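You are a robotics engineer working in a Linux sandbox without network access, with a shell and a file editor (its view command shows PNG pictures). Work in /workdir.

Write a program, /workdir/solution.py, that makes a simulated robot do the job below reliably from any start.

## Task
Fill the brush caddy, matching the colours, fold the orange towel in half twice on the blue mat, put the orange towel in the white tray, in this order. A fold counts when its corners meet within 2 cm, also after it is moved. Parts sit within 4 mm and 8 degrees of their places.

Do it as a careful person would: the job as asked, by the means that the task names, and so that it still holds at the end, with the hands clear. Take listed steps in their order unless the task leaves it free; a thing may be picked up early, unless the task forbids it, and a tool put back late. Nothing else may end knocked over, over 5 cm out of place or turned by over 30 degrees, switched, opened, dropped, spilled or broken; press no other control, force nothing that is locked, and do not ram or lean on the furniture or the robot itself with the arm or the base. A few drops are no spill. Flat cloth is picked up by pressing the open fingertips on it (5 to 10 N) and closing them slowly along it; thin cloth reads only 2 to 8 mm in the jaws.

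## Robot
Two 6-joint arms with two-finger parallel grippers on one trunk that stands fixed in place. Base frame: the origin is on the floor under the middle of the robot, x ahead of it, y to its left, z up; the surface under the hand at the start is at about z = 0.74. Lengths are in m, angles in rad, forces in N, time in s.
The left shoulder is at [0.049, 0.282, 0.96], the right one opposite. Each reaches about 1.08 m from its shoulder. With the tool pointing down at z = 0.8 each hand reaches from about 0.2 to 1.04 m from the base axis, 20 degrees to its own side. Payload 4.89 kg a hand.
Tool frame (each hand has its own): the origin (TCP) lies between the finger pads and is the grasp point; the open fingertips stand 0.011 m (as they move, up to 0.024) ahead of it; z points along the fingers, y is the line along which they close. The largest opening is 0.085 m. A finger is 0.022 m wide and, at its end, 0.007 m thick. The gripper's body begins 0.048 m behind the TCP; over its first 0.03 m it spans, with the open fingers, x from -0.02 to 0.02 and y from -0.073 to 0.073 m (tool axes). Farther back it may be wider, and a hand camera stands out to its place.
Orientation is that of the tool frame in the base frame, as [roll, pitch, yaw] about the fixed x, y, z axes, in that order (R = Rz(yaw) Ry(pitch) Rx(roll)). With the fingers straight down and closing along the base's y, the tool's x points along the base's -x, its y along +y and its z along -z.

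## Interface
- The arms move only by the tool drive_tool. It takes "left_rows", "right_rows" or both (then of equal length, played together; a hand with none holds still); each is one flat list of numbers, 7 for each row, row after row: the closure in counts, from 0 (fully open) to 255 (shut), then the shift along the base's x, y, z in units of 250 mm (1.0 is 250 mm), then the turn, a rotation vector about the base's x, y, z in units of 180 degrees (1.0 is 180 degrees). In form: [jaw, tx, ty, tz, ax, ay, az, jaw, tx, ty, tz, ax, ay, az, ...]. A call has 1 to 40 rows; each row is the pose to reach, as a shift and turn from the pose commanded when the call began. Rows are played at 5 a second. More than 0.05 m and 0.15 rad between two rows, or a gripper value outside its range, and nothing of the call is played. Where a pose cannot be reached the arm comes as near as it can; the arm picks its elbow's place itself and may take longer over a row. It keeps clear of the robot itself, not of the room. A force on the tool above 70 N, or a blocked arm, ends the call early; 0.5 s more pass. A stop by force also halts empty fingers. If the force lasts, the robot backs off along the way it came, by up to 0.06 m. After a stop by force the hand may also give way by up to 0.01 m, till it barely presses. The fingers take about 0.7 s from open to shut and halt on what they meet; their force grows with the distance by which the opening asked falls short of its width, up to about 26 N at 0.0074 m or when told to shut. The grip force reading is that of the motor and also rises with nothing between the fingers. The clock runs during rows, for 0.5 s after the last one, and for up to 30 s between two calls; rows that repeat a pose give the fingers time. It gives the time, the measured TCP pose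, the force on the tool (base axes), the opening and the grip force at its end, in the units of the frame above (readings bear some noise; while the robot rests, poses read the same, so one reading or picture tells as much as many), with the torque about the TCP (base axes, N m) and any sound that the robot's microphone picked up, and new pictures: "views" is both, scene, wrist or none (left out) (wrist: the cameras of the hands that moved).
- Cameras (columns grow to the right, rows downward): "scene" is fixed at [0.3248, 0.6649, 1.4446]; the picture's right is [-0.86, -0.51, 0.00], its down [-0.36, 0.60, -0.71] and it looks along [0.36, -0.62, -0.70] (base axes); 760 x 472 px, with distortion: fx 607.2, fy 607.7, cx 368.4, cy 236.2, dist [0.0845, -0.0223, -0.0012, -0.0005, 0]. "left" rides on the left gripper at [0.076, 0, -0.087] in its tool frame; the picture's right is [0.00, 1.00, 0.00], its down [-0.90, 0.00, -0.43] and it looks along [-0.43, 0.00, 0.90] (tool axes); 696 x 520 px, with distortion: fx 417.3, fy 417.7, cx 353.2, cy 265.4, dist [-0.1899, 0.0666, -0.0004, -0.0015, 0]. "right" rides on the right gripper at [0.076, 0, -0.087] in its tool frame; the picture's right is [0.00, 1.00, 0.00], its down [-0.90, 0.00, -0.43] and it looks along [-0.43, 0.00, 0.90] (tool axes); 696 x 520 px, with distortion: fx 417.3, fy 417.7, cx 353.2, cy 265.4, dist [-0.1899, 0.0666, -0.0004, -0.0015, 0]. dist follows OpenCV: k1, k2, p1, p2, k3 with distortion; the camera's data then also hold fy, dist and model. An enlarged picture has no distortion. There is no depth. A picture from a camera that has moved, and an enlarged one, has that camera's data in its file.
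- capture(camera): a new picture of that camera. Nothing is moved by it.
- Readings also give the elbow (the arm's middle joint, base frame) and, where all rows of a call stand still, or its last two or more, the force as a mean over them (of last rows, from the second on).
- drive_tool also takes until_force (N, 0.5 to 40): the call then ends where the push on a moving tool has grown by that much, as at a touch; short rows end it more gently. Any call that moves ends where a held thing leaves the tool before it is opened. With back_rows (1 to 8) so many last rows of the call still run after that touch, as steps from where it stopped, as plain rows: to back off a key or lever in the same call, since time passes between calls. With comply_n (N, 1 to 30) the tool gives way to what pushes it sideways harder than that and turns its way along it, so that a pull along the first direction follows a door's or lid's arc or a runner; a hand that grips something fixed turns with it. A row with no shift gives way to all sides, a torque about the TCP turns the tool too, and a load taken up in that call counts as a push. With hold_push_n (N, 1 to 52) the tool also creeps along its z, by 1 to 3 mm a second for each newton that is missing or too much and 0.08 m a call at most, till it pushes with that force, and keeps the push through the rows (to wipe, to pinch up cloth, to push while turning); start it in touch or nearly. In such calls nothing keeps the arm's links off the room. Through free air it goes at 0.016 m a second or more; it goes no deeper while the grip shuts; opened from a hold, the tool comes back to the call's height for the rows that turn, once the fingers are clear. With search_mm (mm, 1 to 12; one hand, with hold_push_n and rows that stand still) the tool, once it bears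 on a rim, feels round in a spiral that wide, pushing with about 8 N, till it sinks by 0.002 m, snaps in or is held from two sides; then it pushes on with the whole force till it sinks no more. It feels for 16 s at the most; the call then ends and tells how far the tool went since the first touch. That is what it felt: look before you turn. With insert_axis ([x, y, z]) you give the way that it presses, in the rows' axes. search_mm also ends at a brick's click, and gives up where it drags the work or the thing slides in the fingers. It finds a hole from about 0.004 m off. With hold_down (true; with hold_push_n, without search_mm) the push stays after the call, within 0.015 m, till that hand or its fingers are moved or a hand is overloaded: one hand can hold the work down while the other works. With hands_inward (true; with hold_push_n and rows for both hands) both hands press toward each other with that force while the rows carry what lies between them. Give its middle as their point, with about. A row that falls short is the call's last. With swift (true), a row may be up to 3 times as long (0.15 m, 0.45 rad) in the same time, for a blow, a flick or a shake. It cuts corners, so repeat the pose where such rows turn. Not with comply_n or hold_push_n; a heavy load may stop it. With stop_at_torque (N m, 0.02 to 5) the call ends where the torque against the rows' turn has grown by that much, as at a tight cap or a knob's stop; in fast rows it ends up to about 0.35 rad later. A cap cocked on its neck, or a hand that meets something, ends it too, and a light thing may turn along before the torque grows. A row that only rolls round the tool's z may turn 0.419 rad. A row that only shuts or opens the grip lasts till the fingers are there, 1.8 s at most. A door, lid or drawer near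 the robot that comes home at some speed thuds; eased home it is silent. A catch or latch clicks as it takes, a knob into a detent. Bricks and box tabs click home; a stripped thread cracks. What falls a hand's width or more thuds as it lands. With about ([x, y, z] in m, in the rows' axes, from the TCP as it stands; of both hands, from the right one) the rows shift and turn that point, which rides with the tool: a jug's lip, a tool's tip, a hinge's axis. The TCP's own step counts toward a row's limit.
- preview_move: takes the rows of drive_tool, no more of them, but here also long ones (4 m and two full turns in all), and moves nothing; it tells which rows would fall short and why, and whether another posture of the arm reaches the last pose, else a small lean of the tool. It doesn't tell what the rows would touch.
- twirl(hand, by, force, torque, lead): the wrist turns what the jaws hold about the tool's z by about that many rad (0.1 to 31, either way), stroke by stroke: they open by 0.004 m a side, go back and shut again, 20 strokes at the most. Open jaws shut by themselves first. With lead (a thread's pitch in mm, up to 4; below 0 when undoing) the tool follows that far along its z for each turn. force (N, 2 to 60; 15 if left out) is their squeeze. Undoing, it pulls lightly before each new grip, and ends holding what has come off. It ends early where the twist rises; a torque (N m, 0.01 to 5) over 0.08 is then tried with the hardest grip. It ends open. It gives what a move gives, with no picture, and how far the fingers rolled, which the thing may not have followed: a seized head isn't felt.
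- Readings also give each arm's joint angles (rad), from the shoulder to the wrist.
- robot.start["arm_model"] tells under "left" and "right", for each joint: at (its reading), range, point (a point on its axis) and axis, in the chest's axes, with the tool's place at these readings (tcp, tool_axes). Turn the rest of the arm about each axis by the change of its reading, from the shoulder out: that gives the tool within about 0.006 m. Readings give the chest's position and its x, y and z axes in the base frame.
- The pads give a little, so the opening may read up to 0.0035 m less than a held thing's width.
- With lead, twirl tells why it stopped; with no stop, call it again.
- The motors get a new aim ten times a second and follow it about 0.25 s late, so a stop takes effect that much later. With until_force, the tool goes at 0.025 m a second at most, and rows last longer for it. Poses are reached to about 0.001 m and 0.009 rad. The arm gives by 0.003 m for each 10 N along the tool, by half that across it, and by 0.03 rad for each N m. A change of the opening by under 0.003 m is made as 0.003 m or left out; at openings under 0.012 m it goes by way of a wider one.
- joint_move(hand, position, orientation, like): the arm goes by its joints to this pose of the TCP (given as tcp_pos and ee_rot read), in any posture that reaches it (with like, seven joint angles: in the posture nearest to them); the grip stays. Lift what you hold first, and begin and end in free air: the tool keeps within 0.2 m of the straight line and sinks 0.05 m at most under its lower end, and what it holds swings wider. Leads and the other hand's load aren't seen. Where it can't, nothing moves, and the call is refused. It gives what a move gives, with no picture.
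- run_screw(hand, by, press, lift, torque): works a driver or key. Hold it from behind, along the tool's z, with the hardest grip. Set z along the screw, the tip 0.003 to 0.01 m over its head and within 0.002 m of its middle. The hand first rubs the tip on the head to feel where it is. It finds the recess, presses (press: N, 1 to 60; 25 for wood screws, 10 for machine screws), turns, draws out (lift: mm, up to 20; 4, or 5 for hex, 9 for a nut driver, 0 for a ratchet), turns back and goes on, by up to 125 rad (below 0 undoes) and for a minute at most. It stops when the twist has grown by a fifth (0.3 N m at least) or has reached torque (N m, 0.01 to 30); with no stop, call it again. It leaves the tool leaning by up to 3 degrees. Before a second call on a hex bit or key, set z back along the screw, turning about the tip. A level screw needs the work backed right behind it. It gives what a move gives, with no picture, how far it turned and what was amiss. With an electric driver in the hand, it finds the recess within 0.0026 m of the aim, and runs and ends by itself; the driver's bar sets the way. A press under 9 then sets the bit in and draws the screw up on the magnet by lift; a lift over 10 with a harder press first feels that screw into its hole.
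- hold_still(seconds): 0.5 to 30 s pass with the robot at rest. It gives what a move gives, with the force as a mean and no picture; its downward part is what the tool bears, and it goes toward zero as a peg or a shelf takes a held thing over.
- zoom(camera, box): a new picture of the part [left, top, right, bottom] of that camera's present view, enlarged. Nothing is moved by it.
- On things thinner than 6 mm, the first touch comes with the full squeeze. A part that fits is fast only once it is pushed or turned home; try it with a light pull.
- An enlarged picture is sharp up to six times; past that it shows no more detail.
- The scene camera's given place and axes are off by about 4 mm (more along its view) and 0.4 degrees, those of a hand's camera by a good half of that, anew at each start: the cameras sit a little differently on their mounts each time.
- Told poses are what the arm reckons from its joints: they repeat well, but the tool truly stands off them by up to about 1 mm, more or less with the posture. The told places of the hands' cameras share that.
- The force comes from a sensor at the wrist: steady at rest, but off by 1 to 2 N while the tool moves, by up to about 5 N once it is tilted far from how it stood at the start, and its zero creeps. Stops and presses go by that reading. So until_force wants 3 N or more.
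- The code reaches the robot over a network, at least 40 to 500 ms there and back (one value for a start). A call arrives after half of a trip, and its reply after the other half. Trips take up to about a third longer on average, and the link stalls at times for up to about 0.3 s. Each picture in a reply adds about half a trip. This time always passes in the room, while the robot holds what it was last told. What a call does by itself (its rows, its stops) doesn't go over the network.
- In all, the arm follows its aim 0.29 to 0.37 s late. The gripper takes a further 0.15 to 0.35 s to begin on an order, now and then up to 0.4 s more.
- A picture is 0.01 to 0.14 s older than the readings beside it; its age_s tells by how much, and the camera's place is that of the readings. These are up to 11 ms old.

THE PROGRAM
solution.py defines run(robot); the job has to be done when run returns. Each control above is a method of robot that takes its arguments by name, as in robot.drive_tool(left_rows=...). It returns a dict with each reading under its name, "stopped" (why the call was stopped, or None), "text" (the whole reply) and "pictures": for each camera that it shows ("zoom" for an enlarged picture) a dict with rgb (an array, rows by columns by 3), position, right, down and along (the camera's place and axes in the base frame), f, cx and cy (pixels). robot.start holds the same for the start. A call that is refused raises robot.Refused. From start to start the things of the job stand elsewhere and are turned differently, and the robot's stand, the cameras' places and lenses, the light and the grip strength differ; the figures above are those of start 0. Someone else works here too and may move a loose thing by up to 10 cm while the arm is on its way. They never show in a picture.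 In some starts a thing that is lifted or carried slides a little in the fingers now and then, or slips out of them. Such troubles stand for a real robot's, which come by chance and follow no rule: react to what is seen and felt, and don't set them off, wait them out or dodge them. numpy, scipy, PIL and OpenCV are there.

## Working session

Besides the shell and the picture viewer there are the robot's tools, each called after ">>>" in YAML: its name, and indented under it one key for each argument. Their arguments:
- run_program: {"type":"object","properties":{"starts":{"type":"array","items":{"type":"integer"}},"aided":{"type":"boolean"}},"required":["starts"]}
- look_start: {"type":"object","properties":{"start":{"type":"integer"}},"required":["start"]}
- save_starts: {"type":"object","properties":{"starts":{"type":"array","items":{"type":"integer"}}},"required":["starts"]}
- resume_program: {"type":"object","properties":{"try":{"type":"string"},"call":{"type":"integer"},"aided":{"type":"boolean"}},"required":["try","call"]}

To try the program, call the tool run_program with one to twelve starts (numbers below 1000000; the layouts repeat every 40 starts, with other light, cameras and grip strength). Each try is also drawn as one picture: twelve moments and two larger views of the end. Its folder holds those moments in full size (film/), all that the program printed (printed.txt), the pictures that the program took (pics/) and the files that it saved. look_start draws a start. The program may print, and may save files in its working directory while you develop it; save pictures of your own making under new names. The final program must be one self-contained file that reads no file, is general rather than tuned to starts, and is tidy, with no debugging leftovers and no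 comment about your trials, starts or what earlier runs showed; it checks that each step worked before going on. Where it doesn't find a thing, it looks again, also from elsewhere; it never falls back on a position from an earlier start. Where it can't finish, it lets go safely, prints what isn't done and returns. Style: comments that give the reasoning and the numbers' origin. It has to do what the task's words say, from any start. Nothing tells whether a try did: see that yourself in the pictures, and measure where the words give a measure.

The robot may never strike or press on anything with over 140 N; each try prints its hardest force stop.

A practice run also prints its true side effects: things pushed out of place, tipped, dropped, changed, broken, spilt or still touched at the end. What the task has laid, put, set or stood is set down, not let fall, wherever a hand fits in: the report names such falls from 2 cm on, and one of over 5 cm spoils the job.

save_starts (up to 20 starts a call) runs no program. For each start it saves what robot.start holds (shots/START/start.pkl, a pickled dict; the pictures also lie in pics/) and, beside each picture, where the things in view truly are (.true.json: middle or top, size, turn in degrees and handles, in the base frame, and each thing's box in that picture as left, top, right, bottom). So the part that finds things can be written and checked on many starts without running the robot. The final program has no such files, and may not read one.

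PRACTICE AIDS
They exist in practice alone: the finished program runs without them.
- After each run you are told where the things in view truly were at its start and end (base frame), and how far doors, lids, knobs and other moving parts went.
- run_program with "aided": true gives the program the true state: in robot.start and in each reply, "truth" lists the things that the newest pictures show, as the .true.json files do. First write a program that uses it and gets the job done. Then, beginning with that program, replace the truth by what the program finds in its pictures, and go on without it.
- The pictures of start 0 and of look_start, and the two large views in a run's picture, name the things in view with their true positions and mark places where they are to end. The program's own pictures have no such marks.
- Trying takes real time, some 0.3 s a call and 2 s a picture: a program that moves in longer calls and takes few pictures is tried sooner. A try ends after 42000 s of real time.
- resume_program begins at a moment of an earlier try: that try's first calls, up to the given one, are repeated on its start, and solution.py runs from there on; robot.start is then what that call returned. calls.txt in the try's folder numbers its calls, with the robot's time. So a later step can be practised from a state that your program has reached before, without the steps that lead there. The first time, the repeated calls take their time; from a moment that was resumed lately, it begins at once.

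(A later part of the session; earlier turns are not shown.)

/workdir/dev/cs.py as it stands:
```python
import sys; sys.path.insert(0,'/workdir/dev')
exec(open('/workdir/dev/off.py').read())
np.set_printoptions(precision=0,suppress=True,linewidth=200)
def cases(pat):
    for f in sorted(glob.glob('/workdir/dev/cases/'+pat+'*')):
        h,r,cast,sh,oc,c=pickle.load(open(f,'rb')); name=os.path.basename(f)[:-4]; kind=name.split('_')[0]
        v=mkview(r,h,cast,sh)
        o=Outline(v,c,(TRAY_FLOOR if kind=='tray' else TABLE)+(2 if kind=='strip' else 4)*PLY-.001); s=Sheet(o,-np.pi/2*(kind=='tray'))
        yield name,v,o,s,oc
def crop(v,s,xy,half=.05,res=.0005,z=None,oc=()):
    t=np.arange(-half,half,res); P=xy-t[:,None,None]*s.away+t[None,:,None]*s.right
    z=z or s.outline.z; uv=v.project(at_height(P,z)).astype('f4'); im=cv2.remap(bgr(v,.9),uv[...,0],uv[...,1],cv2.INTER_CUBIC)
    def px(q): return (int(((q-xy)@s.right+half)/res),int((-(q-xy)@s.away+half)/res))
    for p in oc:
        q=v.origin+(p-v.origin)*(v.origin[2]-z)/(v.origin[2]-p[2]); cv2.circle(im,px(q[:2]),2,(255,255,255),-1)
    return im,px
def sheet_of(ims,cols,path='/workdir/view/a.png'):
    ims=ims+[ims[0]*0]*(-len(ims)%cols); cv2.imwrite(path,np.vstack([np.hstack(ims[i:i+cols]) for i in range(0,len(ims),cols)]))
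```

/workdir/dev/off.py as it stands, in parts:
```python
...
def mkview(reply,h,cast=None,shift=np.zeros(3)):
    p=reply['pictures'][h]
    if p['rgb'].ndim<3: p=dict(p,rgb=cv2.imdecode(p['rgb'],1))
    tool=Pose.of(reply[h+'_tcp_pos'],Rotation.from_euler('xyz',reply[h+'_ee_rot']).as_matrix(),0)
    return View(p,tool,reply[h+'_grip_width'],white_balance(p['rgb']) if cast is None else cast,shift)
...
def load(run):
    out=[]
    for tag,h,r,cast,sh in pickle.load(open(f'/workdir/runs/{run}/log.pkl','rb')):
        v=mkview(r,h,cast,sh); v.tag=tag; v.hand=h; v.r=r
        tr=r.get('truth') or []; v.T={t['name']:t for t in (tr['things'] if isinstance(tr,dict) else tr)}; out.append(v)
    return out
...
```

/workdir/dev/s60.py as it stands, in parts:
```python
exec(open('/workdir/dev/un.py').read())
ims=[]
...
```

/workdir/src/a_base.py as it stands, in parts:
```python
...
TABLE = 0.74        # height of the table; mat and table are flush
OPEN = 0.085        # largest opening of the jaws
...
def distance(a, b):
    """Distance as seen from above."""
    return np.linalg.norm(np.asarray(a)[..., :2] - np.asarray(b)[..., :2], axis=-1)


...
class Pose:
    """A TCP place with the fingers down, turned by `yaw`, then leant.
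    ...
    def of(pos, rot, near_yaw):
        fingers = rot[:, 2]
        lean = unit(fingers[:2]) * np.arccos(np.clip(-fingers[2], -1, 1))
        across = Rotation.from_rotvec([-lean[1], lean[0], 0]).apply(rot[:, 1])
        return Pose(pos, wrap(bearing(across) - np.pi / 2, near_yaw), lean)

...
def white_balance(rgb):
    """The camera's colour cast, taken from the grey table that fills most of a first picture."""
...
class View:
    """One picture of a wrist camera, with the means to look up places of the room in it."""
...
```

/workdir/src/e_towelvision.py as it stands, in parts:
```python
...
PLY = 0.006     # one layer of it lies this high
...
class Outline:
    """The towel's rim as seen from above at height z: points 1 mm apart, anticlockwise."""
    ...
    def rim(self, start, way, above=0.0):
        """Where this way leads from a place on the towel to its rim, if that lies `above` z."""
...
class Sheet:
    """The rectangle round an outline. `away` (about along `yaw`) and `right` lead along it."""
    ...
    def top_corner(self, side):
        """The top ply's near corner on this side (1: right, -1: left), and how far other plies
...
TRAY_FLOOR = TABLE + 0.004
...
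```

>>> run_program:
  starts: [321,322,327,328,330,333,334,336,337,340,343,345]

```text
start 321: the program ran to its end; ended at 401 s after 173 calls; force stops 0; side effects: none; picture: runs/091_start321/film.png
truly, at the start (base frame, m): brush caddy middle [0.715, 0.13, 0.758], turned 111.0 degrees; red dauber brush middle [0.509, 0.184, 0.784], turned -15.0 degrees; green dauber brush middle [0.325, 0.135, 0.784], turned -82.0 degrees; yellow dauber brush middle [0.556, 0.384, 0.784], turned 43.0 degrees; black dauber brush middle [0.373, 0.193, 0.784], turned 173.0 degrees; teal bottle middle [0.44, 0.219, 0.79], turned 159.0 degrees; purple bottle middle [0.484, 0.094, 0.79], turned 143.0 degrees; orange towel middle [0.527, -0.15, 0.759], its own corners [[0.462, -0.06, 0.743], [0.452, -0.179, 0.743], [0.536, -0.297, 0.743], [0.512, -0.062, 0.774]], 29% lying open; blue mat top [0.545, -0.13, 0.74], turned 90.0 degrees; tray top [0.505, -0.48, 0.744], turned -90.0 degrees; white tray middle [0.505, -0.48, 0.755], turned -90.0 degrees
truly, at the end (base frame, m): brush caddy middle [0.715, 0.13, 0.758], turned 111.0 degrees; red dauber brush middle [0.761, 0.088, 0.792], turned -12.0 degrees; green dauber brush middle [0.742, 0.14, 0.792], turned -54.0 degrees; yellow dauber brush middle [0.72, 0.193, 0.792], turned 4.0 degrees; black dauber brush middle [0.688, 0.119, 0.792], turned -148.0 degrees; teal bottle middle [0.71, 0.067, 0.798], turned 166.0 degrees; purple bottle middle [0.668, 0.172, 0.798], turned 159.0 degrees; orange towel middle [0.502, -0.469, 0.755], its own corners [[0.428, -0.405, 0.768], [0.416, -0.402, 0.758], [0.423, -0.398, 0.748], [0.434, -0.401, 0.747]], 26% lying open; blue mat top [0.545, -0.13, 0.74],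 turned 90.0 degrees; tray top [0.505, -0.48, 0.744], turned -90.0 degrees; white tray middle [0.505, -0.48, 0.755], turned -90.0 degrees
the teal bottle is not between the jaws; looking again
Done: the caddy is filled and the folded towel lies in the tray.

start 322: the program ran to its end; ended at 421 s after 161 calls; force stops 0; side effects: none; picture: runs/091_start322/film.png
truly, at the start (base frame, m): brush caddy middle [0.85, 0.11, 0.758], turned 132.0 degrees; red dauber brush middle [0.666, 0.119, 0.784], turned -91.0 degrees; green dauber brush middle [0.533, 0.289, 0.784], turned 162.0 degrees; yellow dauber brush middle [0.543, 0.132, 0.784], turned 131.0 degrees; black dauber brush middle [0.443, 0.2, 0.784], turned 166.0 degrees; teal bottle middle [0.531, 0.202, 0.79], turned -93.0 degrees; purple bottle middle [0.426, 0.267, 0.79], turned 43.0 degrees; orange towel middle [0.667, -0.154, 0.759], its own corners [[0.593, -0.078, 0.743], [0.597, -0.195, 0.743], [0.699, -0.299, 0.743], [0.637, -0.066, 0.772]], 29% lying open; blue mat top [0.645, -0.13, 0.74], turned 90.0 degrees; tray top [0.605, -0.48, 0.744], turned -90.0 degrees; white tray middle [0.605, -0.48, 0.755], turned -90.0 degrees
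truly, at the end (base frame, m): brush caddy middle [0.85, 0.11, 0.758], turned 132.0 degrees; red dauber brush middle [0.909, 0.087, 0.792], turned -86.0 degrees; green dauber brush middle [0.871, 0.129, 0.792], turned 152.0 degrees; yellow dauber brush middle [0.833, 0.17, 0.792], turned 144.0 degrees; black dauber brush middle [0.83, 0.09, 0.792], turned -117.0 degrees; teal bottle middle [0.868, 0.048, 0.798], turned -70.0 degrees; purple bottle middle [0.792, 0.131, 0.798], turned 61.0 degrees; orange towel middle [0.606, -0.472, 0.755], its own corners [[0.537, -0.403, 0.771], [0.519, -0.405, 0.762], [0.525, -0.402, 0.75], [0.533, -0.408, 0.747]], 27% lying open; blue mat top [0.645, -0.13, 0.74], turned 90.0 degrees; tray top [0.605, -0.48, 0.744], turned -90.0 degrees; white tray middle [0.605, -0.48, 0.755], turned -90.0 degrees
Done: the caddy is filled and the folded towel lies in the tray.

start 327: the program ran to its end; ended at 465 s after 184 calls; force stops 0; side effects: none; picture: runs/091_start327/film.png
truly, at the start (base frame, m): brush caddy middle [0.658, 0.346, 0.758], turned 98.0 degrees; red dauber brush middle [0.688, 0.148, 0.784], turned -83.0 degrees; green dauber brush middle [0.503, 0.162, 0.784], turned 52.0 degrees; yellow dauber brush middle [0.51, 0.389, 0.784], turned 50.0 degrees; black dauber brush middle [0.595, 0.15, 0.784], turned -165.0 degrees; teal bottle middle [0.843, 0.237, 0.79], turned 169.0 degrees; purple bottle middle [0.496, 0.312, 0.79], turned 159.0 degrees; orange towel middle [0.76, -0.109, 0.759], its own corners [[0.7, -0.013, 0.743], [0.682, -0.13, 0.743], [0.77, -0.257, 0.743], [0.749, -0.024, 0.775]], 30% lying open; blue mat top [0.695, -0.08, 0.74], turned 90.0 degrees; tray top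 [0.655, -0.43, 0.744], turned -90.0 degrees; white tray middle [0.655, -0.43, 0.755], turned -90.0 degrees
truly, at the end (base frame, m): brush caddy middle [0.652, 0.348, 0.758], turned 98.0 degrees; red dauber brush middle [0.689, 0.296, 0.792], turned -71.0 degrees; green dauber brush middle [0.681, 0.352, 0.792], turned 49.0 degrees; yellow dauber brush middle [0.671, 0.408, 0.792], turned 19.0 degrees; black dauber brush middle [0.625, 0.344, 0.792], turned -134.0 degrees; teal bottle middle [0.633, 0.287, 0.798], turned 146.0 degrees; purple bottle middle [0.616, 0.398, 0.798], turned 136.0 degrees; orange towel middle [0.659, -0.422, 0.756], its own corners [[0.591, -0.351, 0.771], [0.576, -0.352, 0.755], [0.583, -0.35, 0.751], [0.587, -0.352, 0.747]], 27% lying open; blue mat top [0.695, -0.08, 0.74], turned 90.0 degrees; tray top [0.655, -0.43, 0.744], turned -90.0 degrees; white tray middle [0.655, -0.43, 0.755], turned -90.0 degrees
stopped in row 5 (left hand): the held thing left the tool; the commanded pose is now the measured one; looking again
Done: the caddy is filled and the folded towel lies in the tray.

start 328: the program ran to its end; ended at 397 s after 168 calls; force stops 0; side effects: none; picture: runs/091_start328/film.png
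truly, at the start (base frame, m): brush caddy middle [0.842, 0.165, 0.758], turned 9.0 degrees; red dauber brush middle [0.558, 0.125, 0.784], turned 178.0 degrees; green dauber brush middle [0.533, 0.173, 0.784], turned -22.0 degrees; yellow dauber brush middle [0.435, 0.175, 0.784], turned 3.0 degrees; black dauber brush middle [0.642, 0.204, 0.784], turned -133.0 degrees; teal bottle middle [0.661, 0.115, 0.79], turned 172.0 degrees; purple bottle middle [0.533, 0.289, 0.79], turned 45.0 degrees; orange towel middle [0.668, -0.2, 0.76], its own corners [[0.6, -0.117, 0.743], [0.599, -0.235, 0.743], [0.679, -0.332, 0.743], [0.644, -0.115, 0.772]], 28% lying open; blue mat top [0.645, -0.13, 0.74], turned 90.0 degrees; tray top [0.605, -0.48, 0.744], turned -90.0 degrees; white tray middle [0.605, -0.48, 0.755], turned -90.0 degrees
truly, at the end (base frame, m): brush caddy middle [0.842, 0.166, 0.758], turned 9.0 degrees; red dauber brush middle [0.792, 0.129, 0.792], turned -161.0 degrees; green dauber brush middle [0.846, 0.138, 0.792], turned -6.0 degrees; yellow dauber brush middle [0.902, 0.147, 0.792], turned 18.0 degrees; black dauber brush middle [0.837, 0.193, 0.792], turned 173.0 degrees; teal bottle middle [0.782, 0.185, 0.798], turned 163.0 degrees; purple bottle middle [0.892, 0.202, 0.798], turned 25.0 degrees; orange towel middle [0.602, -0.469, 0.755], its own corners [[0.532, -0.403, 0.771], [0.515, -0.404, 0.751], [0.526, -0.399, 0.749], [0.535, -0.4, 0.747]], 27% lying open; blue mat top [0.645, -0.13, 0.74], turned 90.0 degrees; tray top [0.605, -0.48, 0.744], turned -90.0 degrees; white tray middle [0.605, -0.48, 0.755], turned -90.0 degrees
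Done: the caddy is filled and the folded towel lies in the tray.

start 330: the program ran to its end; ended at 379 s after 161 calls; force stops 0; side effects: none; picture: runs/091_start330/film.png
truly, at the start (base frame, m): brush caddy middle [0.806, 0.165, 0.758], turned -88.0 degrees; red dauber brush middle [0.526, 0.357, 0.784], turned -115.0 degrees; green dauber brush middle [0.599, 0.244, 0.784], turned -40.0 degrees; yellow dauber brush middle [0.514, 0.248, 0.784], turned 53.0 degrees; black dauber brush middle [0.656, 0.229, 0.784], turned 158.0 degrees; teal bottle middle [0.666, 0.163, 0.79], turned 86.0 degrees; purple bottle middle [0.635, 0.341, 0.79], turned 118.0 degrees; orange towel middle [0.68, -0.115, 0.759], its own corners [[0.598, -0.038, 0.743], [0.608, -0.155, 0.743], [0.703, -0.245, 0.743], [0.669, -0.1, 0.8]], 33% lying open; blue mat top [0.695, -0.08, 0.74], turned 90.0 degrees; tray top [0.655, -0.43, 0.744], turned -90.0 degrees; white tray middle [0.655, -0.43, 0.755], turned -90.0 degrees
truly, at the end (base frame, m): brush caddy middle [0.805, 0.165, 0.758], turned -88.0 degrees; red dauber brush middle [0.775, 0.221, 0.792], turned -122.0 degrees; green dauber brush middle [0.777, 0.165, 0.792], turned -88.0 degrees; yellow dauber brush middle [0.779, 0.109, 0.792], turned 11.0 degrees; black dauber brush middle [0.833, 0.166, 0.792], turned -163.0 degrees; teal bottle middle [0.831, 0.223, 0.798], turned 66.0 degrees; purple bottle middle [0.834, 0.111, 0.798], turned 81.0 degrees; orange towel middle [0.652, -0.423, 0.755], its own corners [[0.588, -0.35, 0.77], [0.573, -0.351, 0.756], [0.575, -0.35, 0.75], [0.583, -0.35, 0.747]], 27% lying open; blue mat top [0.695, -0.08, 0.74], turned 90.0 degrees; tray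 top [0.655, -0.43, 0.744], turned -90.0 degrees; white tray middle [0.655, -0.43, 0.755], turned -90.0 degrees
Done: the caddy is filled and the folded towel lies in the tray.

start 333: the program ran to its end; ended at 479 s after 205 calls; force stops 0; side effects: none; picture: runs/091_start333/film.png
truly, at the start (base frame, m): brush caddy middle [0.706, 0.104, 0.758], turned -137.0 degrees; red dauber brush middle [0.399, 0.042, 0.784], turned 170.0 degrees; green dauber brush middle [0.421, 0.101, 0.784], turned -76.0 degrees; yellow dauber brush middle [0.485, 0.267, 0.784], turned 8.0 degrees; black dauber brush middle [0.372, 0.194, 0.784], turned -10.0 degrees; teal bottle middle [0.562, 0.123, 0.79], turned -93.0 degrees; purple bottle middle [0.503, 0.157, 0.79], turned -21.0 degrees; orange towel middle [0.668, -0.162, 0.76], its own corners [[0.609, -0.073, 0.744], [0.593, -0.186, 0.743], [0.675, -0.294, 0.744], [0.639, -0.11, 0.785]], 30% lying open; blue mat top [0.595, -0.18, 0.74], turned 90.0 degrees; tray top [0.555, -0.53, 0.744], turned -90.0 degrees; white tray middle [0.555, -0.53, 0.755], turned -90.0 degrees
truly, at the end (base frame, m): brush caddy middle [0.706, 0.104, 0.758], turned -136.0 degrees; red dauber brush middle [0.727, 0.163, 0.792], turned -135.0 degrees; green dauber brush middle [0.687, 0.124, 0.792], turned -15.0 degrees; yellow dauber brush middle [0.646, 0.085, 0.792], turned 44.0 degrees; black dauber brush middle [0.725, 0.083, 0.792], turned -18.0 degrees; teal bottle middle [0.765, 0.122, 0.798], turned -63.0 degrees; purple bottle middle [0.684, 0.044, 0.798], turned 7.0 degrees; orange towel middle [0.549, -0.526, 0.756], its own corners [[0.471, -0.454, 0.755], [0.473, -0.456, 0.75], [0.488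, -0.448, 0.747], [0.484, -0.443, 0.767]], 26% lying open; blue mat top [0.595, -0.18, 0.74], turned 90.0 degrees; tray top [0.555, -0.53, 0.744], turned -90.0 degrees; white tray middle [0.555, -0.53, 0.755], turned -90.0 degrees
the fingers didn't get all plies of the towel; looking again
Done: the caddy is filled and the folded towel lies in the tray.

start 334: the program ran to its end; ended at 378 s after 161 calls; force stops 0; side effects: none; picture: runs/091_start334/film.png
truly, at the start (base frame, m): brush caddy middle [0.689, 0.17, 0.758], turned 97.0 degrees; red dauber brush middle [0.451, 0.156, 0.784], turned 14.0 degrees; green dauber brush middle [0.577, 0.287, 0.784], turned -4.0 degrees; yellow dauber brush middle [0.557, 0.193, 0.784], turned 18.0 degrees; black dauber brush middle [0.403, 0.266, 0.784], turned 76.0 degrees; teal bottle middle [0.44, 0.37, 0.79], turned 111.0 degrees; purple bottle middle [0.595, 0.382, 0.79], turned 110.0 degrees; orange towel middle [0.651, -0.128, 0.759], its own corners [[0.578, -0.051, 0.743], [0.584, -0.17, 0.743], [0.677, -0.272, 0.743], [0.619, -0.04, 0.773]], 29% lying open; blue mat top [0.595, -0.08, 0.74], turned 90.0 degrees; tray top [0.555, -0.43, 0.744], turned -90.0 degrees; white tray middle [0.555, -0.43, 0.755], turned -90.0 degrees
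truly, at the end (base frame, m): brush caddy middle [0.689, 0.171, 0.758], turned 97.0 degrees; red dauber brush middle [0.724, 0.119, 0.792], turned 24.0 degrees; green dauber brush middle [0.717, 0.175, 0.792], turned -50.0 degrees; yellow dauber brush middle [0.71, 0.23, 0.792], turned -14.0 degrees; black dauber brush middle [0.662, 0.168, 0.792], turned 100.0 degrees; teal bottle middle [0.668, 0.112, 0.798], turned 80.0 degrees; purple bottle middle [0.655, 0.223, 0.798], turned 78.0 degrees; orange towel middle [0.553, -0.419, 0.755], its own corners [[0.479, -0.357, 0.769], [0.467, -0.356, 0.754], [0.472, -0.351, 0.748], [0.484, -0.349, 0.747]], 26% lying open; blue mat top [0.595, -0.08, 0.74], turned 90.0 degrees; tray top [0.555, -0.43, 0.744], turned -90.0 degrees; white tray middle [0.555, -0.43, 0.755], turned -90.0 degrees
Done: the caddy is filled and the folded towel lies in the tray.

start 336: the program ran to its end; ended at 503 s after 201 calls; force stops 0; side effects: none; picture: runs/091_start336/film.png
truly, at the start (base frame, m): brush caddy middle [0.829, 0.141, 0.758], turned -81.0 degrees; red dauber brush middle [0.624, 0.354, 0.784], turned 154.0 degrees; green dauber brush middle [0.711, 0.254, 0.784], turned 159.0 degrees; yellow dauber brush middle [0.697, 0.153, 0.784], turned 42.0 degrees; black dauber brush middle [0.68, 0.338, 0.784], turned -162.0 degrees; teal bottle middle [0.614, 0.223, 0.79], turned -31.0 degrees; purple bottle middle [0.568, 0.163, 0.79], turned -85.0 degrees; orange towel middle [0.845, -0.115, 0.759], its own corners [[0.796, -0.014, 0.743], [0.762, -0.122, 0.743], [0.825, -0.258, 0.743], [0.844, -0.037, 0.775]], 32% lying open; blue mat top [0.745, -0.08, 0.74], turned 90.0 degrees;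 tray top [0.705, -0.43, 0.744], turned -90.0 degrees; white tray middle [0.705, -0.43, 0.755], turned -90.0 degrees
truly, at the end (base frame, m): brush caddy middle [0.83, 0.141, 0.758], turned -81.0 degrees; red dauber brush middle [0.793, 0.192, 0.792], turned 144.0 degrees; green dauber brush middle [0.802, 0.136, 0.792], turned 117.0 degrees; yellow dauber brush middle [0.811, 0.081, 0.792], turned 5.0 degrees; black dauber brush middle [0.858, 0.145, 0.792], turned -151.0 degrees; teal bottle middle [0.849, 0.201, 0.798], turned -79.0 degrees; purple bottle middle [0.866, 0.09, 0.798], turned -92.0 degrees; orange towel middle [0.698, -0.421, 0.755], its own corners [[0.633, -0.351, 0.771], [0.619, -0.351, 0.756], [0.621, -0.347, 0.75], [0.628, -0.348, 0.747]], 27% lying open; blue mat top [0.745, -0.08, 0.74], turned 90.0 degrees; tray top [0.705, -0.43, 0.744], turned -90.0 degrees; white tray middle [0.705, -0.43, 0.755], turned -90.0 degrees
a corner of the towel is tucked under; opening the towel again
Done: the caddy is filled and the folded towel lies in the tray.

start 337: the program ran to its end; ended at 375 s after 161 calls; force stops 0; side effects: none; picture: runs/091_start337/film.png
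truly, at the start (base frame, m): brush caddy middle [0.811, 0.183, 0.758], turned -91.0 degrees; red dauber brush middle [0.487, 0.214, 0.784], turned 11.0 degrees; green dauber brush middle [0.612, 0.4, 0.784], turned -129.0 degrees; yellow dauber brush middle [0.54, 0.298, 0.784], turned 159.0 degrees; black dauber brush middle [0.517, 0.151, 0.784], turned 45.0 degrees; teal bottle middle [0.602, 0.286, 0.79], turned -19.0 degrees; purple bottle middle [0.559, 0.219, 0.79], turned 157.0 degrees; orange towel middle [0.709, -0.145, 0.76], its own corners [[0.638, -0.059, 0.744], [0.64, -0.178, 0.743], [0.721, -0.272, 0.743], [0.673, -0.106, 0.789]], 28% lying open; blue mat top [0.695, -0.08, 0.74], turned 90.0 degrees; tray top [0.655, -0.43, 0.744], turned -90.0 degrees; white tray middle [0.655, -0.43, 0.755], turned -90.0 degrees
truly, at the end (base frame, m): brush caddy middle [0.811, 0.183, 0.758], turned -91.0 degrees; red dauber brush middle [0.785, 0.239, 0.792], turned 22.0 degrees; green dauber brush middle [0.782, 0.183, 0.792], turned 163.0 degrees; yellow dauber brush middle [0.782, 0.127, 0.792], turned 105.0 degrees; black dauber brush middle [0.838, 0.182, 0.792], turned 29.0 degrees; teal bottle middle [0.841, 0.238, 0.798], turned -75.0 degrees; purple bottle middle [0.838, 0.126, 0.798], turned 135.0 degrees; orange towel middle [0.654, -0.424, 0.756], its own corners [[0.585, -0.353, 0.77], [0.571, -0.356, 0.76], [0.576, -0.354, 0.75], [0.585, -0.353, 0.747]], 27% lying open; blue mat top [0.695, -0.08, 0.74], turned 90.0 degrees; tray top [0.655, -0.43, 0.744], turned -90.0 degrees; white tray middle [0.655, -0.43, 0.755], turned -90.0 degrees
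Done: the caddy is filled and the folded towel lies in the tray.

start 340: the program ran to its end; ended at 414 s after 161 calls; force stops 0; side effects: none; picture: runs/091_start340/film.png
truly, at the start (base frame, m): brush caddy middle [0.874, 0.219, 0.758], turned 52.0 degrees; red dauber brush middle [0.708, 0.107, 0.784], turned -123.0 degrees; green dauber brush middle [0.565, 0.353, 0.784], turned 138.0 degrees; yellow dauber brush middle [0.628, 0.115, 0.784], turned 22.0 degrees; black dauber brush middle [0.591, 0.286, 0.784], turned -5.0 degrees; teal bottle middle [0.644, 0.199, 0.79], turned -16.0 degrees; purple bottle middle [0.716, 0.194, 0.79], turned 24.0 degrees; orange towel middle [0.753, -0.167, 0.76], its own corners [[0.72, -0.059, 0.743], [0.671, -0.166, 0.743], [0.691, -0.285, 0.745], [0.773, -0.085, 0.771]], 29% lying open; blue mat top [0.745, -0.13, 0.74], turned 90.0 degrees; tray top [0.705, -0.48, 0.744], turned -90.0 degrees; white tray middle [0.705, -0.48, 0.755], turned -90.0 degrees
truly, at the end (base frame, m): brush caddy middle [0.874, 0.219, 0.758], turned 52.0 degrees; red dauber brush middle [0.862, 0.157, 0.792], turned -116.0 degrees; green dauber brush middle [0.896, 0.201, 0.792], turned -167.0 degrees; yellow dauber brush middle [0.931, 0.246, 0.792], turned 92.0 degrees; black dauber brush middle [0.852, 0.236, 0.792], turned -27.0 degrees; teal bottle middle [0.818, 0.192, 0.798], turned 11.0 degrees; purple bottle middle [0.888, 0.28, 0.798], turned 51.0 degrees; orange towel middle [0.699, -0.47, 0.756], its own corners [[0.629, -0.403, 0.771], [0.617, -0.399, 0.751], [0.626, -0.394, 0.75], [0.633, -0.395, 0.747]], 26% lying open; blue mat top [0.745, -0.13, 0.74], turned 90.0 degrees; tray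 top [0.705, -0.48, 0.744], turned -90.0 degrees; white tray middle [0.705, -0.48, 0.755], turned -90.0 degrees
Done: the caddy is filled and the folded towel lies in the tray.

start 343: the program ran to its end; ended at 520 s after 197 calls; force stops 0; side effects: none; picture: runs/091_start343/film.png
truly, at the start (base frame, m): brush caddy middle [0.843, 0.156, 0.758], turned -149.0 degrees; red dauber brush middle [0.673, 0.292, 0.784], turned 51.0 degrees; green dauber brush middle [0.466, 0.189, 0.784], turned -49.0 degrees; yellow dauber brush middle [0.655, 0.202, 0.784], turned -147.0 degrees; black dauber brush middle [0.604, 0.357, 0.784], turned 17.0 degrees; teal bottle middle [0.558, 0.208, 0.79], turned 77.0 degrees; purple bottle middle [0.532, 0.309, 0.79], turned -102.0 degrees; orange towel middle [0.715, -0.013, 0.759], its own corners [[0.623, 0.046, 0.743], [0.656, -0.068, 0.743], [0.792, -0.143, 0.743], [0.663, 0.063, 0.773]], 29% lying open; blue mat top [0.695, -0.08, 0.74], turned 90.0 degrees; tray top [0.655, -0.43, 0.744], turned -90.0 degrees; white tray middle [0.655, -0.43, 0.755], turned -90.0 degrees
truly, at the end (base frame, m): brush caddy middle [0.843, 0.155, 0.758], turned -149.0 degrees; red dauber brush middle [0.878, 0.208, 0.792], turned 48.0 degrees; green dauber brush middle [0.83, 0.179, 0.792], turned -13.0 degrees; yellow dauber brush middle [0.781, 0.151, 0.792], turned -162.0 degrees; black dauber brush middle [0.858, 0.131, 0.792], turned -29.0 degrees; teal bottle middle [0.906, 0.16, 0.798], turned 83.0 degrees; purple bottle middle [0.81, 0.103, 0.798], turned -95.0 degrees; orange towel middle [0.658, -0.42, 0.756], its own corners [[0.583, -0.348, 0.762], [0.571, -0.355, 0.752], [0.589,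 -0.342, 0.752], [0.592, -0.346, 0.747]], 27% lying open; blue mat top [0.695, -0.08, 0.74], turned 90.0 degrees; tray top [0.655, -0.43, 0.744], turned -90.0 degrees; white tray middle [0.655, -0.43, 0.755], turned -90.0 degrees
the yellow brush is not between the jaws; looking again
Done: the caddy is filled and the folded towel lies in the tray.

start 345: the program ran to its end; ended at 401 s after 161 calls; force stops 0; side effects: none; picture: runs/091_start345/film.png
truly, at the start (base frame, m): brush caddy middle [0.654, 0.191, 0.758], turned -91.0 degrees; red dauber brush middle [0.467, 0.21, 0.784], turned 21.0 degrees; green dauber brush middle [0.501, 0.351, 0.784], turned -109.0 degrees; yellow dauber brush middle [0.548, 0.271, 0.784], turned 163.0 degrees; black dauber brush middle [0.392, 0.152, 0.784], turned -94.0 degrees; teal bottle middle [0.472, 0.153, 0.79], turned -170.0 degrees; purple bottle middle [0.458, 0.418, 0.79], turned -54.0 degrees; orange towel middle [0.565, -0.071, 0.759], its own corners [[0.498, 0.011, 0.743], [0.495, -0.107, 0.743], [0.579, -0.218, 0.743], [0.539, 0.02, 0.769]], 29% lying open; blue mat top [0.595, -0.08, 0.74], turned 90.0 degrees; tray top [0.555, -0.43, 0.744], turned -90.0 degrees; white tray middle [0.555, -0.43, 0.755], turned -90.0 degrees
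truly, at the end (base frame, m): brush caddy middle [0.654, 0.191, 0.758], turned -91.0 degrees; red dauber brush middle [0.626, 0.247, 0.792], turned 65.0 degrees; green dauber brush middle [0.626, 0.191, 0.792], turned -167.0 degrees; yellow dauber brush middle [0.625, 0.135, 0.792], turned 108.0 degrees; purple bottle middle [0.682, 0.133, 0.798], turned -101.0 degrees; orange towel middle [0.558, -0.424, 0.756], its own corners [[0.488, -0.352, 0.769], [0.473, -0.357, 0.755], [0.48, -0.351, 0.75], [0.489, -0.354, 0.747]], 27% lying open; blue mat top [0.595, -0.08, 0.74], turned 90.0 degrees; tray top [0.555, -0.43, 0.744], turned -90.0 degrees; white tray middle [0.555, -0.43, 0.755], turned -90.0 degrees
Done: the caddy is filled and the folded towel lies in the tray.
```

```bash
cd /workdir && ls runs/091_start343/pics | tail -16 | tr '\n' ' '; cat runs/091_start343/pics/$(ls runs/091_start343/pics | grep json | tail -1); cat > dev/un.py <<'E'
exec(open('/workdir/dev/cs.py').read())
CAM=np.array([[0,1,0],[-.9026,0,-.4305],[-.4305,0,.9026]])
def uview(f,opening=OPEN):
    j=json.load(open(f[:-4]+'.json')); j['rgb']=cv2.imread(f)[...,::-1].copy()
    A=np.array([j['right'],j['down'],j['along']]); R=A.T@CAM; tool=Pose.of(np.array(j['position'])-R@[.076,0,-.087],R,0)
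    first=cv2.imread(sorted(glob.glob(os.path.dirname(f)+'/*_'+f.split('_')[-1]))[0])[...,::-1]
    return View(j,tool,opening,white_balance(first),np.zeros(3))
def pics(run,h='*'): return sorted(glob.glob(f'/workdir/runs/{run}/pics/*_{h}.png'))
E
cat > dev/s75.py <<'E'
exec(open('/workdir/dev/un.py').read())
ims=[]
for run in sys.argv[1:]:
    for f in pics(run)[-7:]:
        im=cv2.imread(f); l=np.log(im+8.); m=np.uint8(l[...,2]-l[...,0]>.7); n,lab,st,_=cv2.connectedComponentsWithStats(m)
        x,y,w,hh,a=st[1+st[1:,4].argmax()]; r=max(w,hh)+20; c=cv2.getRectSubPix(im,(int(r),int(r)),(float(x+w/2),float(y+hh/2)))[::-1,::-1]
        c=cv2.resize(c,(380,380),interpolation=cv2.INTER_CUBIC); cv2.putText(c,run[-3:]+' '+os.path.basename(f),(2,12),0,.45,(255,255,255)); ims.append(c)
    ims.append(c*0)
sheet_of(ims,4)
E
python dev/s75.py 091_start343 091_start328
```

```text
195_right.json 195_right.png 201_right.json 201_right.png 208_right.json 208_right.png 211_left.json 211_left.png 221_right.json 221_right.png 222_right.json 222_right.png 237_right.json 237_right.png 238_right.json 238_right.png {"position": [0.4651, -0.2434, 0.8958], "right": [0.6718, 0.7408, 0.0011], "down": [0.666, -0.6046, 0.4369], "along": [0.3243, -0.2927, -0.8996], "f": 417.3, "cx": 353.2, "cy": 265.4, "fy": 417.7, "dist": [-0.1899, 0.0666, -0.0004, -0.0015, 0], "model": "radial", "age_s": 0.041}
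```

View /workdir/view/a.png

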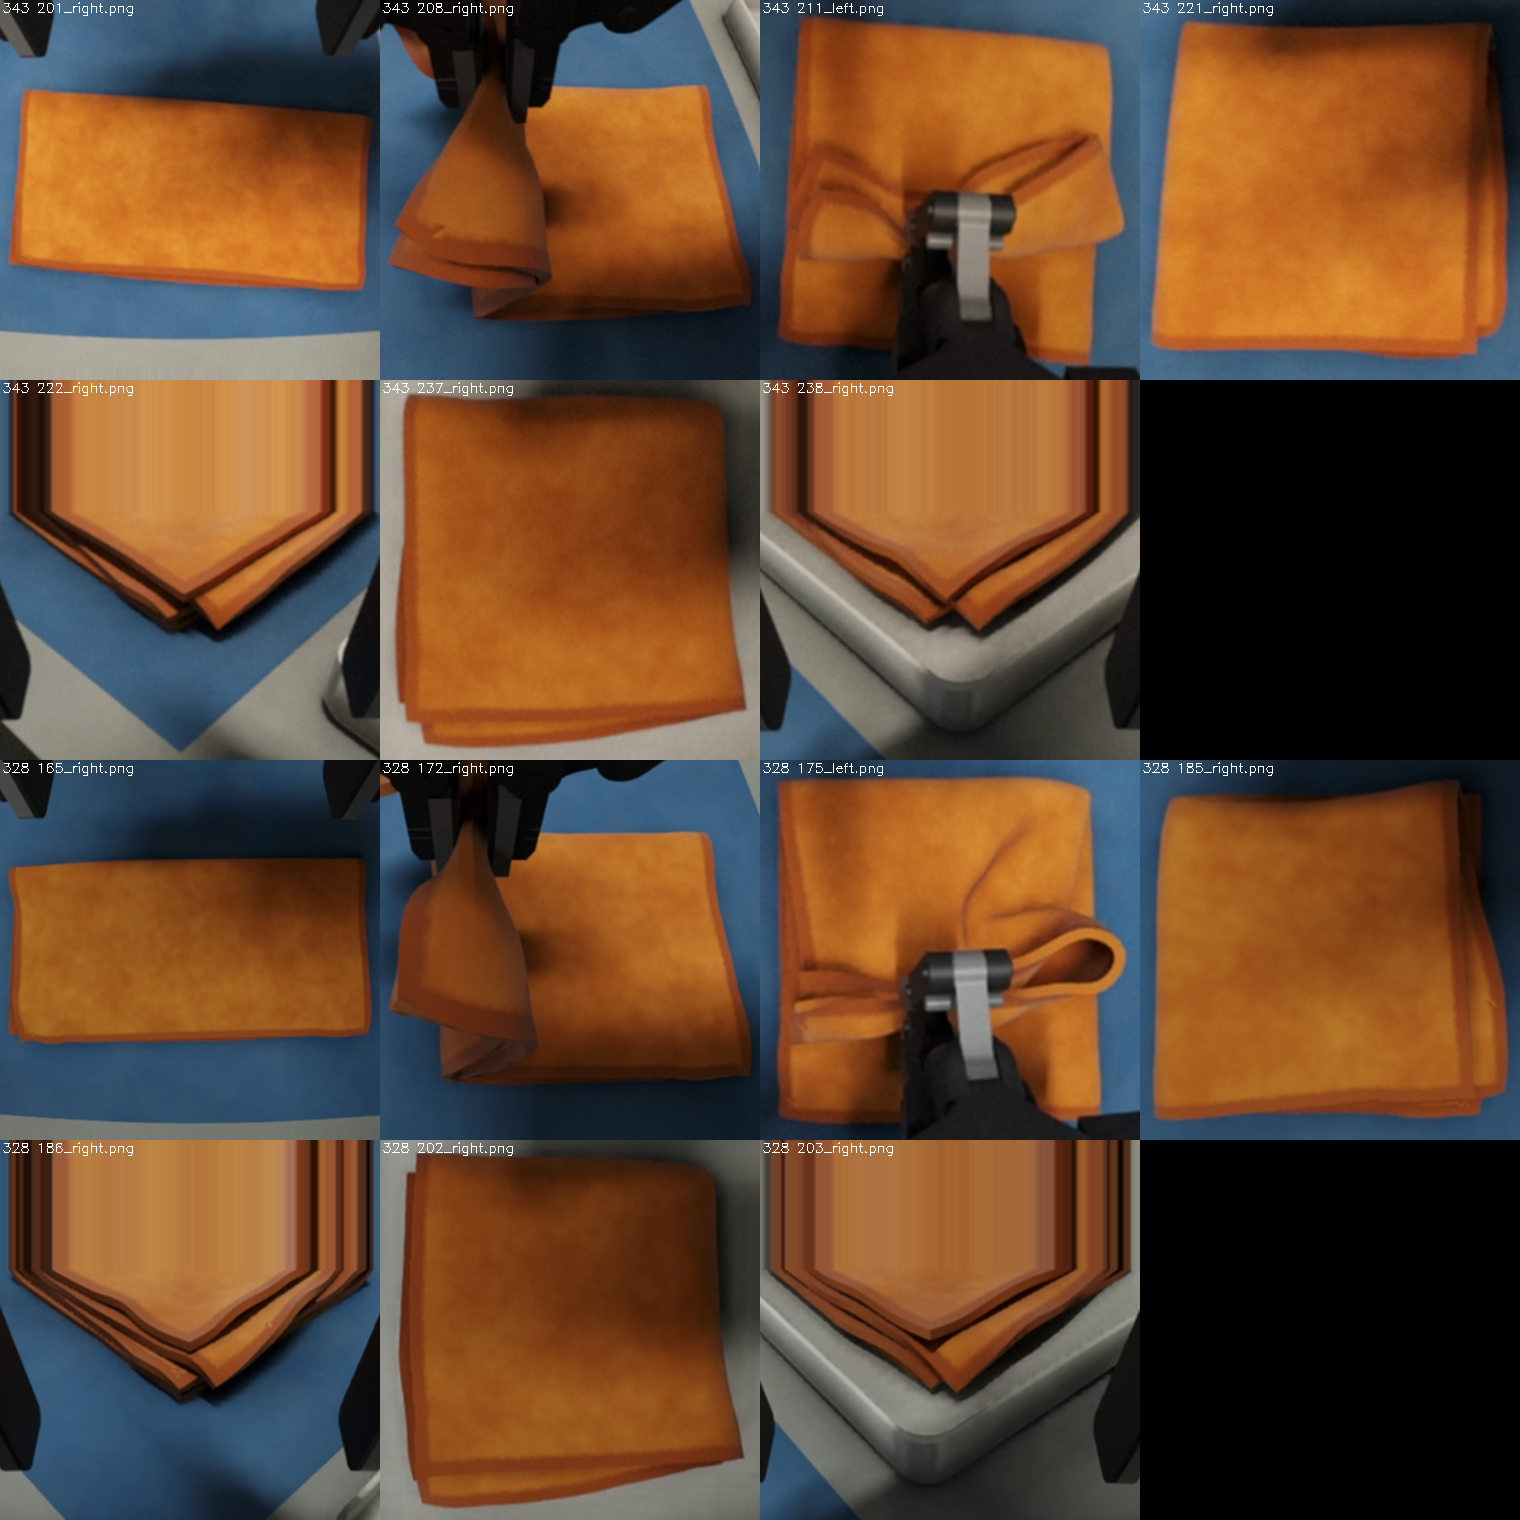

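```bash
cd /workdir && ls runs/091_start343 && cat > dev/ends.py <<'E'
# true own corners at the end, as the run replies gave them (mm)
ENDS={
'089_start280':[580,-355,769,565,-358,768,568,-347,749,577,-345,747],
'089_start283':[585,-354,770,571,-355,756,574,-350,749,584,-349,747],
'089_start286':[632,-399,771,618,-399,754,623,-397,750,631,-402,747],
'089_start289':[580,-356,769,567,-359,760,575,-356,751,581,-356,747],
'089_start292':[580,-353,769,565,-351,754,570,-349,750,578,-351,747],
'089_start295':[534,-400,770,521,-403,753,525,-400,749,535,-400,747],
'089_start298':[331,-603,769,317,-605,755,321,-602,749,331,-599,747],
'089_start302':[581,-355,770,567,-356,753,573,-351,749,583,-350,747],
'089_start306':[639,-349,773,623,-351,755,626,-351,750,634,-353,747],
'089_start311':[634,-446,770,622,-447,753,623,-448,747,633,-455,747],
'091_start321':[428,-405,768,416,-402,758,423,-398,748,434,-401,747],
'091_start322':[537,-403,771,519,-405,762,525,-402,750,533,-408,747],
'091_start327':[591,-351,771,576,-352,755,583,-350,751,587,-352,747],
'091_start328':[532,-403,771,515,-404,751,526,-399,749,535,-400,747],
'091_start330':[588,-350,770,573,-351,756,575,-350,750,583,-350,747],
'091_start333':[484,-443,767,471,-454,755,473,-456,750,488,-448,747],
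'091_start334':[479,-357,769,467,-356,754,472,-351,748,484,-349,747],
'091_start336':[633,-351,771,619,-351,756,621,-347,750,628,-348,747],
'091_start337':[585,-353,770,571,-356,760,576,-354,750,585,-353,747],
'091_start340':[629,-403,771,617,-399,751,626,-394,750,633,-395,747],
'091_start343':[583,-348,762,571,-355,752,589,-342,752,592,-346,747],
'091_start345':[488,-352,769,473,-357,755,480,-351,750,489,-354,747],
}
E
cat > dev/s76.py <<'E'
exec(open('/workdir/dev/un.py').read())
from ends import ENDS
os.makedirs('dev/pk',exist_ok=True)
def feats(v1,v2,c,carried):
    fl=TRAY_FLOOR if carried else TABLE
    o=Outline(v1,c,fl+.023,half=.125); s=Sheet(o,-np.pi/2*carried); top,near,second=s.top_corner(1)
    M=np.array([s.away,s.right]).T
    return dict(top=top,M=M,near=near,second=second,rim=(Outline(v2,top,fl+.003,half=.08).xy-top)@M,cam=np.r_[(v2.origin[:2]-top)@M,v2.origin[2]-fl-.003],rim1=(o.xy-top)@M,cam1=np.r_[(v1.origin[:2]-top)@M,v1.origin[2]-fl-.023],carried=carried,size=(s.depth,s.width))
def target(v,far): 
    d=v.tool.rot@np.array([-np.sin(.27),0,np.cos(.27)]); return (v.origin+d*(TABLE-v.origin[2])/d[2])[:2]
def crease(v):
    t=target(v,0); o=Outline(v,t+[0,-.045],TABLE+.011,half=.13); return o,t
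for run,e in ENDS.items():
    if os.path.exists(f'dev/pk/{run}.pkl'): continue
    R=pics(run,'right'); oc=np.reshape(e,(4,3))/1e3
    v1,v2=uview(R[-2]),uview(R[-1]); d=feats(v1,v2,target(v1,.3),True); d['oc']=oc
    lf=pics(run,'left')[-1]; after=[f for f in R if f>lf]; before=[f for f in R if f<lf]
    k=[i for i,f in enumerate(after) if json.load(open(f[:-4]+'.json'))['position'][2]<.95][0]
    v1,v2=uview(after[k-1]),uview(after[k]); d['mat']=feats(v1,v2,target(v1,.3),False)
    vs=uview(before[-2]); s=Sheet(Outline(vs,target(vs,0),TABLE+.011,half=.185)); d['strip']=[s.top_corner(1),s.top_corner(-1)]
    o,t=crease(uview(lf)); ins=t+.03*s.right; d['len']=[((o.rim(ins,s.right)-o.rim(ins+a*s.away,-s.right,PLY))@s.right) for a in (0,.04,.08)]
    pickle.dump(d,open(f'dev/pk/{run}.pkl','wb'))
for f in sorted(sum([glob.glob(f'runs/{p}*/log.pkl') for p in sys.argv[1:]],[])):
    L=pickle.load(open(f,'rb')); run=f.split('/')[1]
    for k,(tag,h,r,cast,sh) in enumerate(L):
        if not tag.endswith('packet_corners') or os.path.exists(f'dev/pk/{run}_{k}.pkl'): continue
        j=max(i for i in range(k) if 'survey' in L[i][0])
        T={t['name']:t for t in (L[j][2]['truth']['things'] if isinstance(r['truth'],dict) else L[j][2]['truth'])}
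        t=T['orange towel']; oc=np.array(t['own_corners']); carried=oc[:,2].min()>.7455
        d=feats(mkview(L[j][2],h,cast,sh),mkview(r,h,cast,sh),np.array(t['centre'][:2]),carried)
        i=(oc[:,2]-.5*distance(oc,d['top'])).argmax(); nb=sorted([(i+1)%4,(i-1)%4],key=lambda i:-oc[i,2]); d['oc']=oc[[i,nb[0],(i+2)%4,nb[1]]]
        pickle.dump(d,open(f'dev/pk/{run}_{k}.pkl','wb'))
E
python dev/s76.py 078 083 084 087; cat > dev/s77.py <<'E'
import pickle,glob,numpy as np
from scipy.spatial.distance import pdist
P=lambda a:' '.join('%3d,%3d'%tuple(v) for v in (1e3*np.reshape(a,(-1,2))).round())
for car in (0,1):
  for f in sorted(glob.glob('dev/pk/*.pkl')):
    d=pickle.load(open(f,'rb'))
    if d['carried']!=car: continue
    t=(d['oc'][:,:2]-d['oc'][0,:2])@d['M']; ex=lambda d,w:d['rim'][np.argmax(d['rim']@[-1,w])]
    print(f[7:10],f[16:-4].ljust(7),P(t[1:]),'m%2.0f'%(1e3*pdist(t).max()),'| %2.0f'%(1e3*d['second']),P([ex(d,w) for w in (.4,.7,1.3,2.5)]),*(['|',P(ex(d['mat'],.5)),np.round(1e3*np.array(d['len']))] if 'len' in d else []))
E
python dev/s77.py
```

```text
calls.txt
film
film.png
pics
printed.txt
solution.py
078 180_63    4, 16   4, 13   2, 17 m17 | 17   1, 17   1, 17   1, 17   1, 17
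078 181_60    0, 13   0,  5  -2,  2 m13 | 15  -2,  3  -1,  4  -1,  4  -1,  5
078 181_96   -1, 13  -4,  9  -2,  8 m13 | 15  -2,  8  -2,  9  -2,  9   0, 10
078 182_57   -1, 14  -4, 10  -1, 12 m14 | 16  -1, 11  -1, 11  -1, 11   0, 11
078 184_60    1, 11  -2,  4  -4,  0 m12 | 12  -4, -1  -3,  1  -3,  1   1,  3
078 184_82   -4,  9   1,  6   8,  3 m14 |  8   3,  4   3,  4   3,  4   3,  4
078 185_69    0, 10   0,  6  -4,  3 m10 | 11  -4,  2  -4,  2  -3,  2  -2,  3
078 191_58    2,  8   1,  5   1,  6 m 8 |  6   1,  4   1,  4   2,  5   2,  5
078 198_66   -5, 14  -3, 20  -3, 21 m21 | 19   0, 17   1, 18   1, 18   2, 18
078 199_113  -1, 14   0, 11   0, 12 m14 | 15   1, 12   1, 12   1, 13   1, 13
083 184_2    -4,  9   1,  6   8,  3 m14 |  8   3,  4   3,  4   3,  4   3,  4
084 191_2     2,  8   1,  5   1,  6 m 8 |  6   1,  3   2,  4   2,  4   2,  4
087 238_56   -1, 11  -9,  6  -9,  4 m11 | 12  -8,  4  -8,  4  -8,  4  -6,  5
087 239_62    0, 12  -4,  8  -5,  7 m12 | 13  -6,  6  -6,  6  -5,  6  -5,  6
087 244_107   2, -8  -3, 12  -1, 15 m23 | 11   1, 13   1, 14   1, 14   1, 14
087 245_54   -3,  8  -5,  4  -6,  0 m 9 | 12  -6,  0  -6,  0  -5,  0  -4,  1
087 251_68   -2, 15 -11,  6  -9,  6 m15 | 16  -9,  7  -9,  7  -8,  8  -8,  8
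087 259_83   -1, 12  -9,  9  -9,  9 m13 | 14  -7,  8  -7,  8  -7,  8  -6,  9
087 261_60    0, 13  -6,  7  -9,  8 m13 | 14  -8,  8  -8,  9  -8,  9  -7,  9
087 261_62    0, 13  -6,  7  -9,  9 m13 | 14  -7,  9  -7,  9  -7,  9  -7,  9
087 264_57    1, 11  -5,  6  -6,  4 m11 | 13  -6,  4  -6,  4  -6,  4  -3,  6
078 180_65    5, 18   6, 16   5, 11 m19 | 15   2,  9   3, 10   5, 12   7, 13
078 181_98    1, 13  -3,  8  -1, -1 m14 | 11  -3,  6  -3,  6  -3,  6  -3,  6
078 182_59    0, 14  -3,  8  -1,  2 m14 | 12  -3,  6  -3,  6  -3,  6  -2,  7
078 184_84    3,  9  12,  7  24, -3 m24 |  8   5,  7   5,  7   5,  7   5,  8
078 185_71    0,  9   3,  4   2, -5 m14 |  8   1,  3   2,  4   2,  4   2,  4
078 191_60    3,  9   4,  8  13, -3 m15 |  5   6,  1   7,  2   7,  2   8,  3
078 198_68    0, 11   5, 19   7,  9 m19 | 16   5, 16   5, 16   6, 17   6, 17
078 199_115  -1, 11   3, 11   4,  0 m13 | 11   4,  9   4, 10   4, 10   4, 10
083 184_4     5, 10  10,  8  16, -1 m16 | 10   6,  7   6,  7   7,  7   7,  7
084 191_4     5, 12   7, 14  14,  5 m15 |  7   9,  5   9,  6   9,  6  10,  6
087 238_58   -2, 14  -9, 10  -8,  0 m15 | 14  -9,  8  -9,  8  -9,  8  -9,  8
087 239_64    0, 15  -3, 11  -4,  0 m16 | 14  -4, 10  -4, 10  -4, 10  -4, 11
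087 244_109   5,-10   3, 16   6,  9 m26 | 15   4, 14   4, 14   4, 14   5, 15
087 245_56   -3, 12  -1,  9  -1, -2 m14 | 13  -2,  8  -2,  8  -1,  9  -1,  9
087 251_70   -4, 13  -7,  9  -3,  1 m14 | 13  -7,  7  -6,  8  -6,  8  -6,  8
087 259_85    1, 14  -2, 10   2, -2 m16 | 14  -2,  9  -2,  9  -1, 10  -1, 10
087 261_64    2, 15  -3, 14  -1,  6 m15 | 14  -1, 10   0, 11   0, 11   0, 11
087 264_59    2, 13  -7,  8  -7, -1 m16 | 12  -6,  6  -6,  7  -6,  7  -5,  7
089 280       3, 15  -8, 12 -10,  3 m18 | 16  -9,  2  -5,  9  -5,  9  -4, 10 |  -6,  8 [164. 164. 164.]
089 283       1, 14  -4, 11  -5,  1 m14 | 14  -5,  9  -5, 10  -4, 11  -4, 11 |  -6,  9 [165. 165. 165.]
089 286       0, 14  -2,  9   3,  1 m14 | 14   0,  8   0,  8   1,  9   5, 11 |  -4,  3 [167. 167. 166.]
089 289       1, 13  -1,  5   0, -1 m14 | 12  -6,  1  -4,  5  -4,  5  -4,  6 |  -5,  5 [163. 164. 165.]
089 292      -3, 15  -5, 10  -2,  2 m15 | 14  -1,  3  -1,  3  -1,  3   6,  7 |  -2,  5 [165. 164. 163.]
089 295       3, 13   0,  9   0, -1 m14 | 12  -1,  9  -1,  9  -1,  9   0, 10 |  -6,  1 [163. 163. 163.]
089 298       1, 14  -2, 10  -4,  0 m15 | 14  -2,  7  -2,  7  -1,  8  -1,  8 |  -4,  6 [164. 164. 162.]
089 302       0, 14  -5,  8  -5, -2 m17 | 13  -6,  9  -6,  9  -5,  9  -5,  9 |  -8,  4 [164. 165. 165.]
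089 306       3, 16   3, 13   4,  5 m16 | 15   3, 10   3, 10   3, 11   4, 12 |  -8,  9 [163. 164. 164.]
089 311       1, 12   2, 11   9,  1 m14 | 11   4,  5   4,  5   4,  5   5,  6 |   7, -2 [169. 166. 164.]
091 321      -4, 12  -7,  5  -4, -6 m18 | 10  -5,  0  -5,  0  -4,  1  -4,  1 |  -3,  0 [162. 161. 161.]
091 322       1, 18  -2, 12   5,  4 m18 | 15   0,  7   0,  8   0,  8   1,  9 |  -2,  7 [166. 167. 167.]
091 327       0, 15  -1,  8   1,  4 m15 | 14   2,  3   2,  3   2,  3  10,  7 |  -5,  1 [162. 162. 162.]
091 328      -1, 17  -5,  6  -3, -3 m20 | 16  -5,  2   2, 12   2, 12   3, 12 |  -6,  5 [165. 164. 163.]
091 330       1, 15   0, 13   0,  5 m15 | 15  -3, 12  -3, 12  -2, 12  -1, 13 |  -4, 11 [166. 165. 164.]
091 333      12, 13  13, 10   5, -4 m18 | 10  -1, -4   0, -3  10, 10  10, 10 |  -5,  2 [168. 166. 165.]
091 334      -2, 12  -7,  6  -7, -6 m18 | 10  -9,  7  -9,  8  -9,  8  -8,  8 |  -9,  2 [164. 163. 162.]
091 336       0, 14  -4, 12  -3,  5 m14 | 13  -3,  8  -3,  8  -2,  9  -2,  9 |  -3,  8 [167. 167. 167.]
091 337       2, 14   1,  9   0,  0 m14 | 12  -4, -1  -1,  5   0,  6   0,  6 |  -4,  8 [169. 168. 165.]
091 340      -4, 12  -9,  3  -8, -4 m16 | 12  -8, -1  -8, -1  -1,  8  -1,  8 | -15,  4 [161. 161. 160.]
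091 343       6, 12  -6, -6  -1, -9 m23 | 11  -5,-10  -5,-10   8,  8   8,  8 |  -5, -4 [159. 158. 158.]
091 345       5, 15  -1,  8   2, -1 m16 | 13  -3,  5  -3,  5  -2,  6   8, 10 |  -5,  7 [164. 164. 163.]
```

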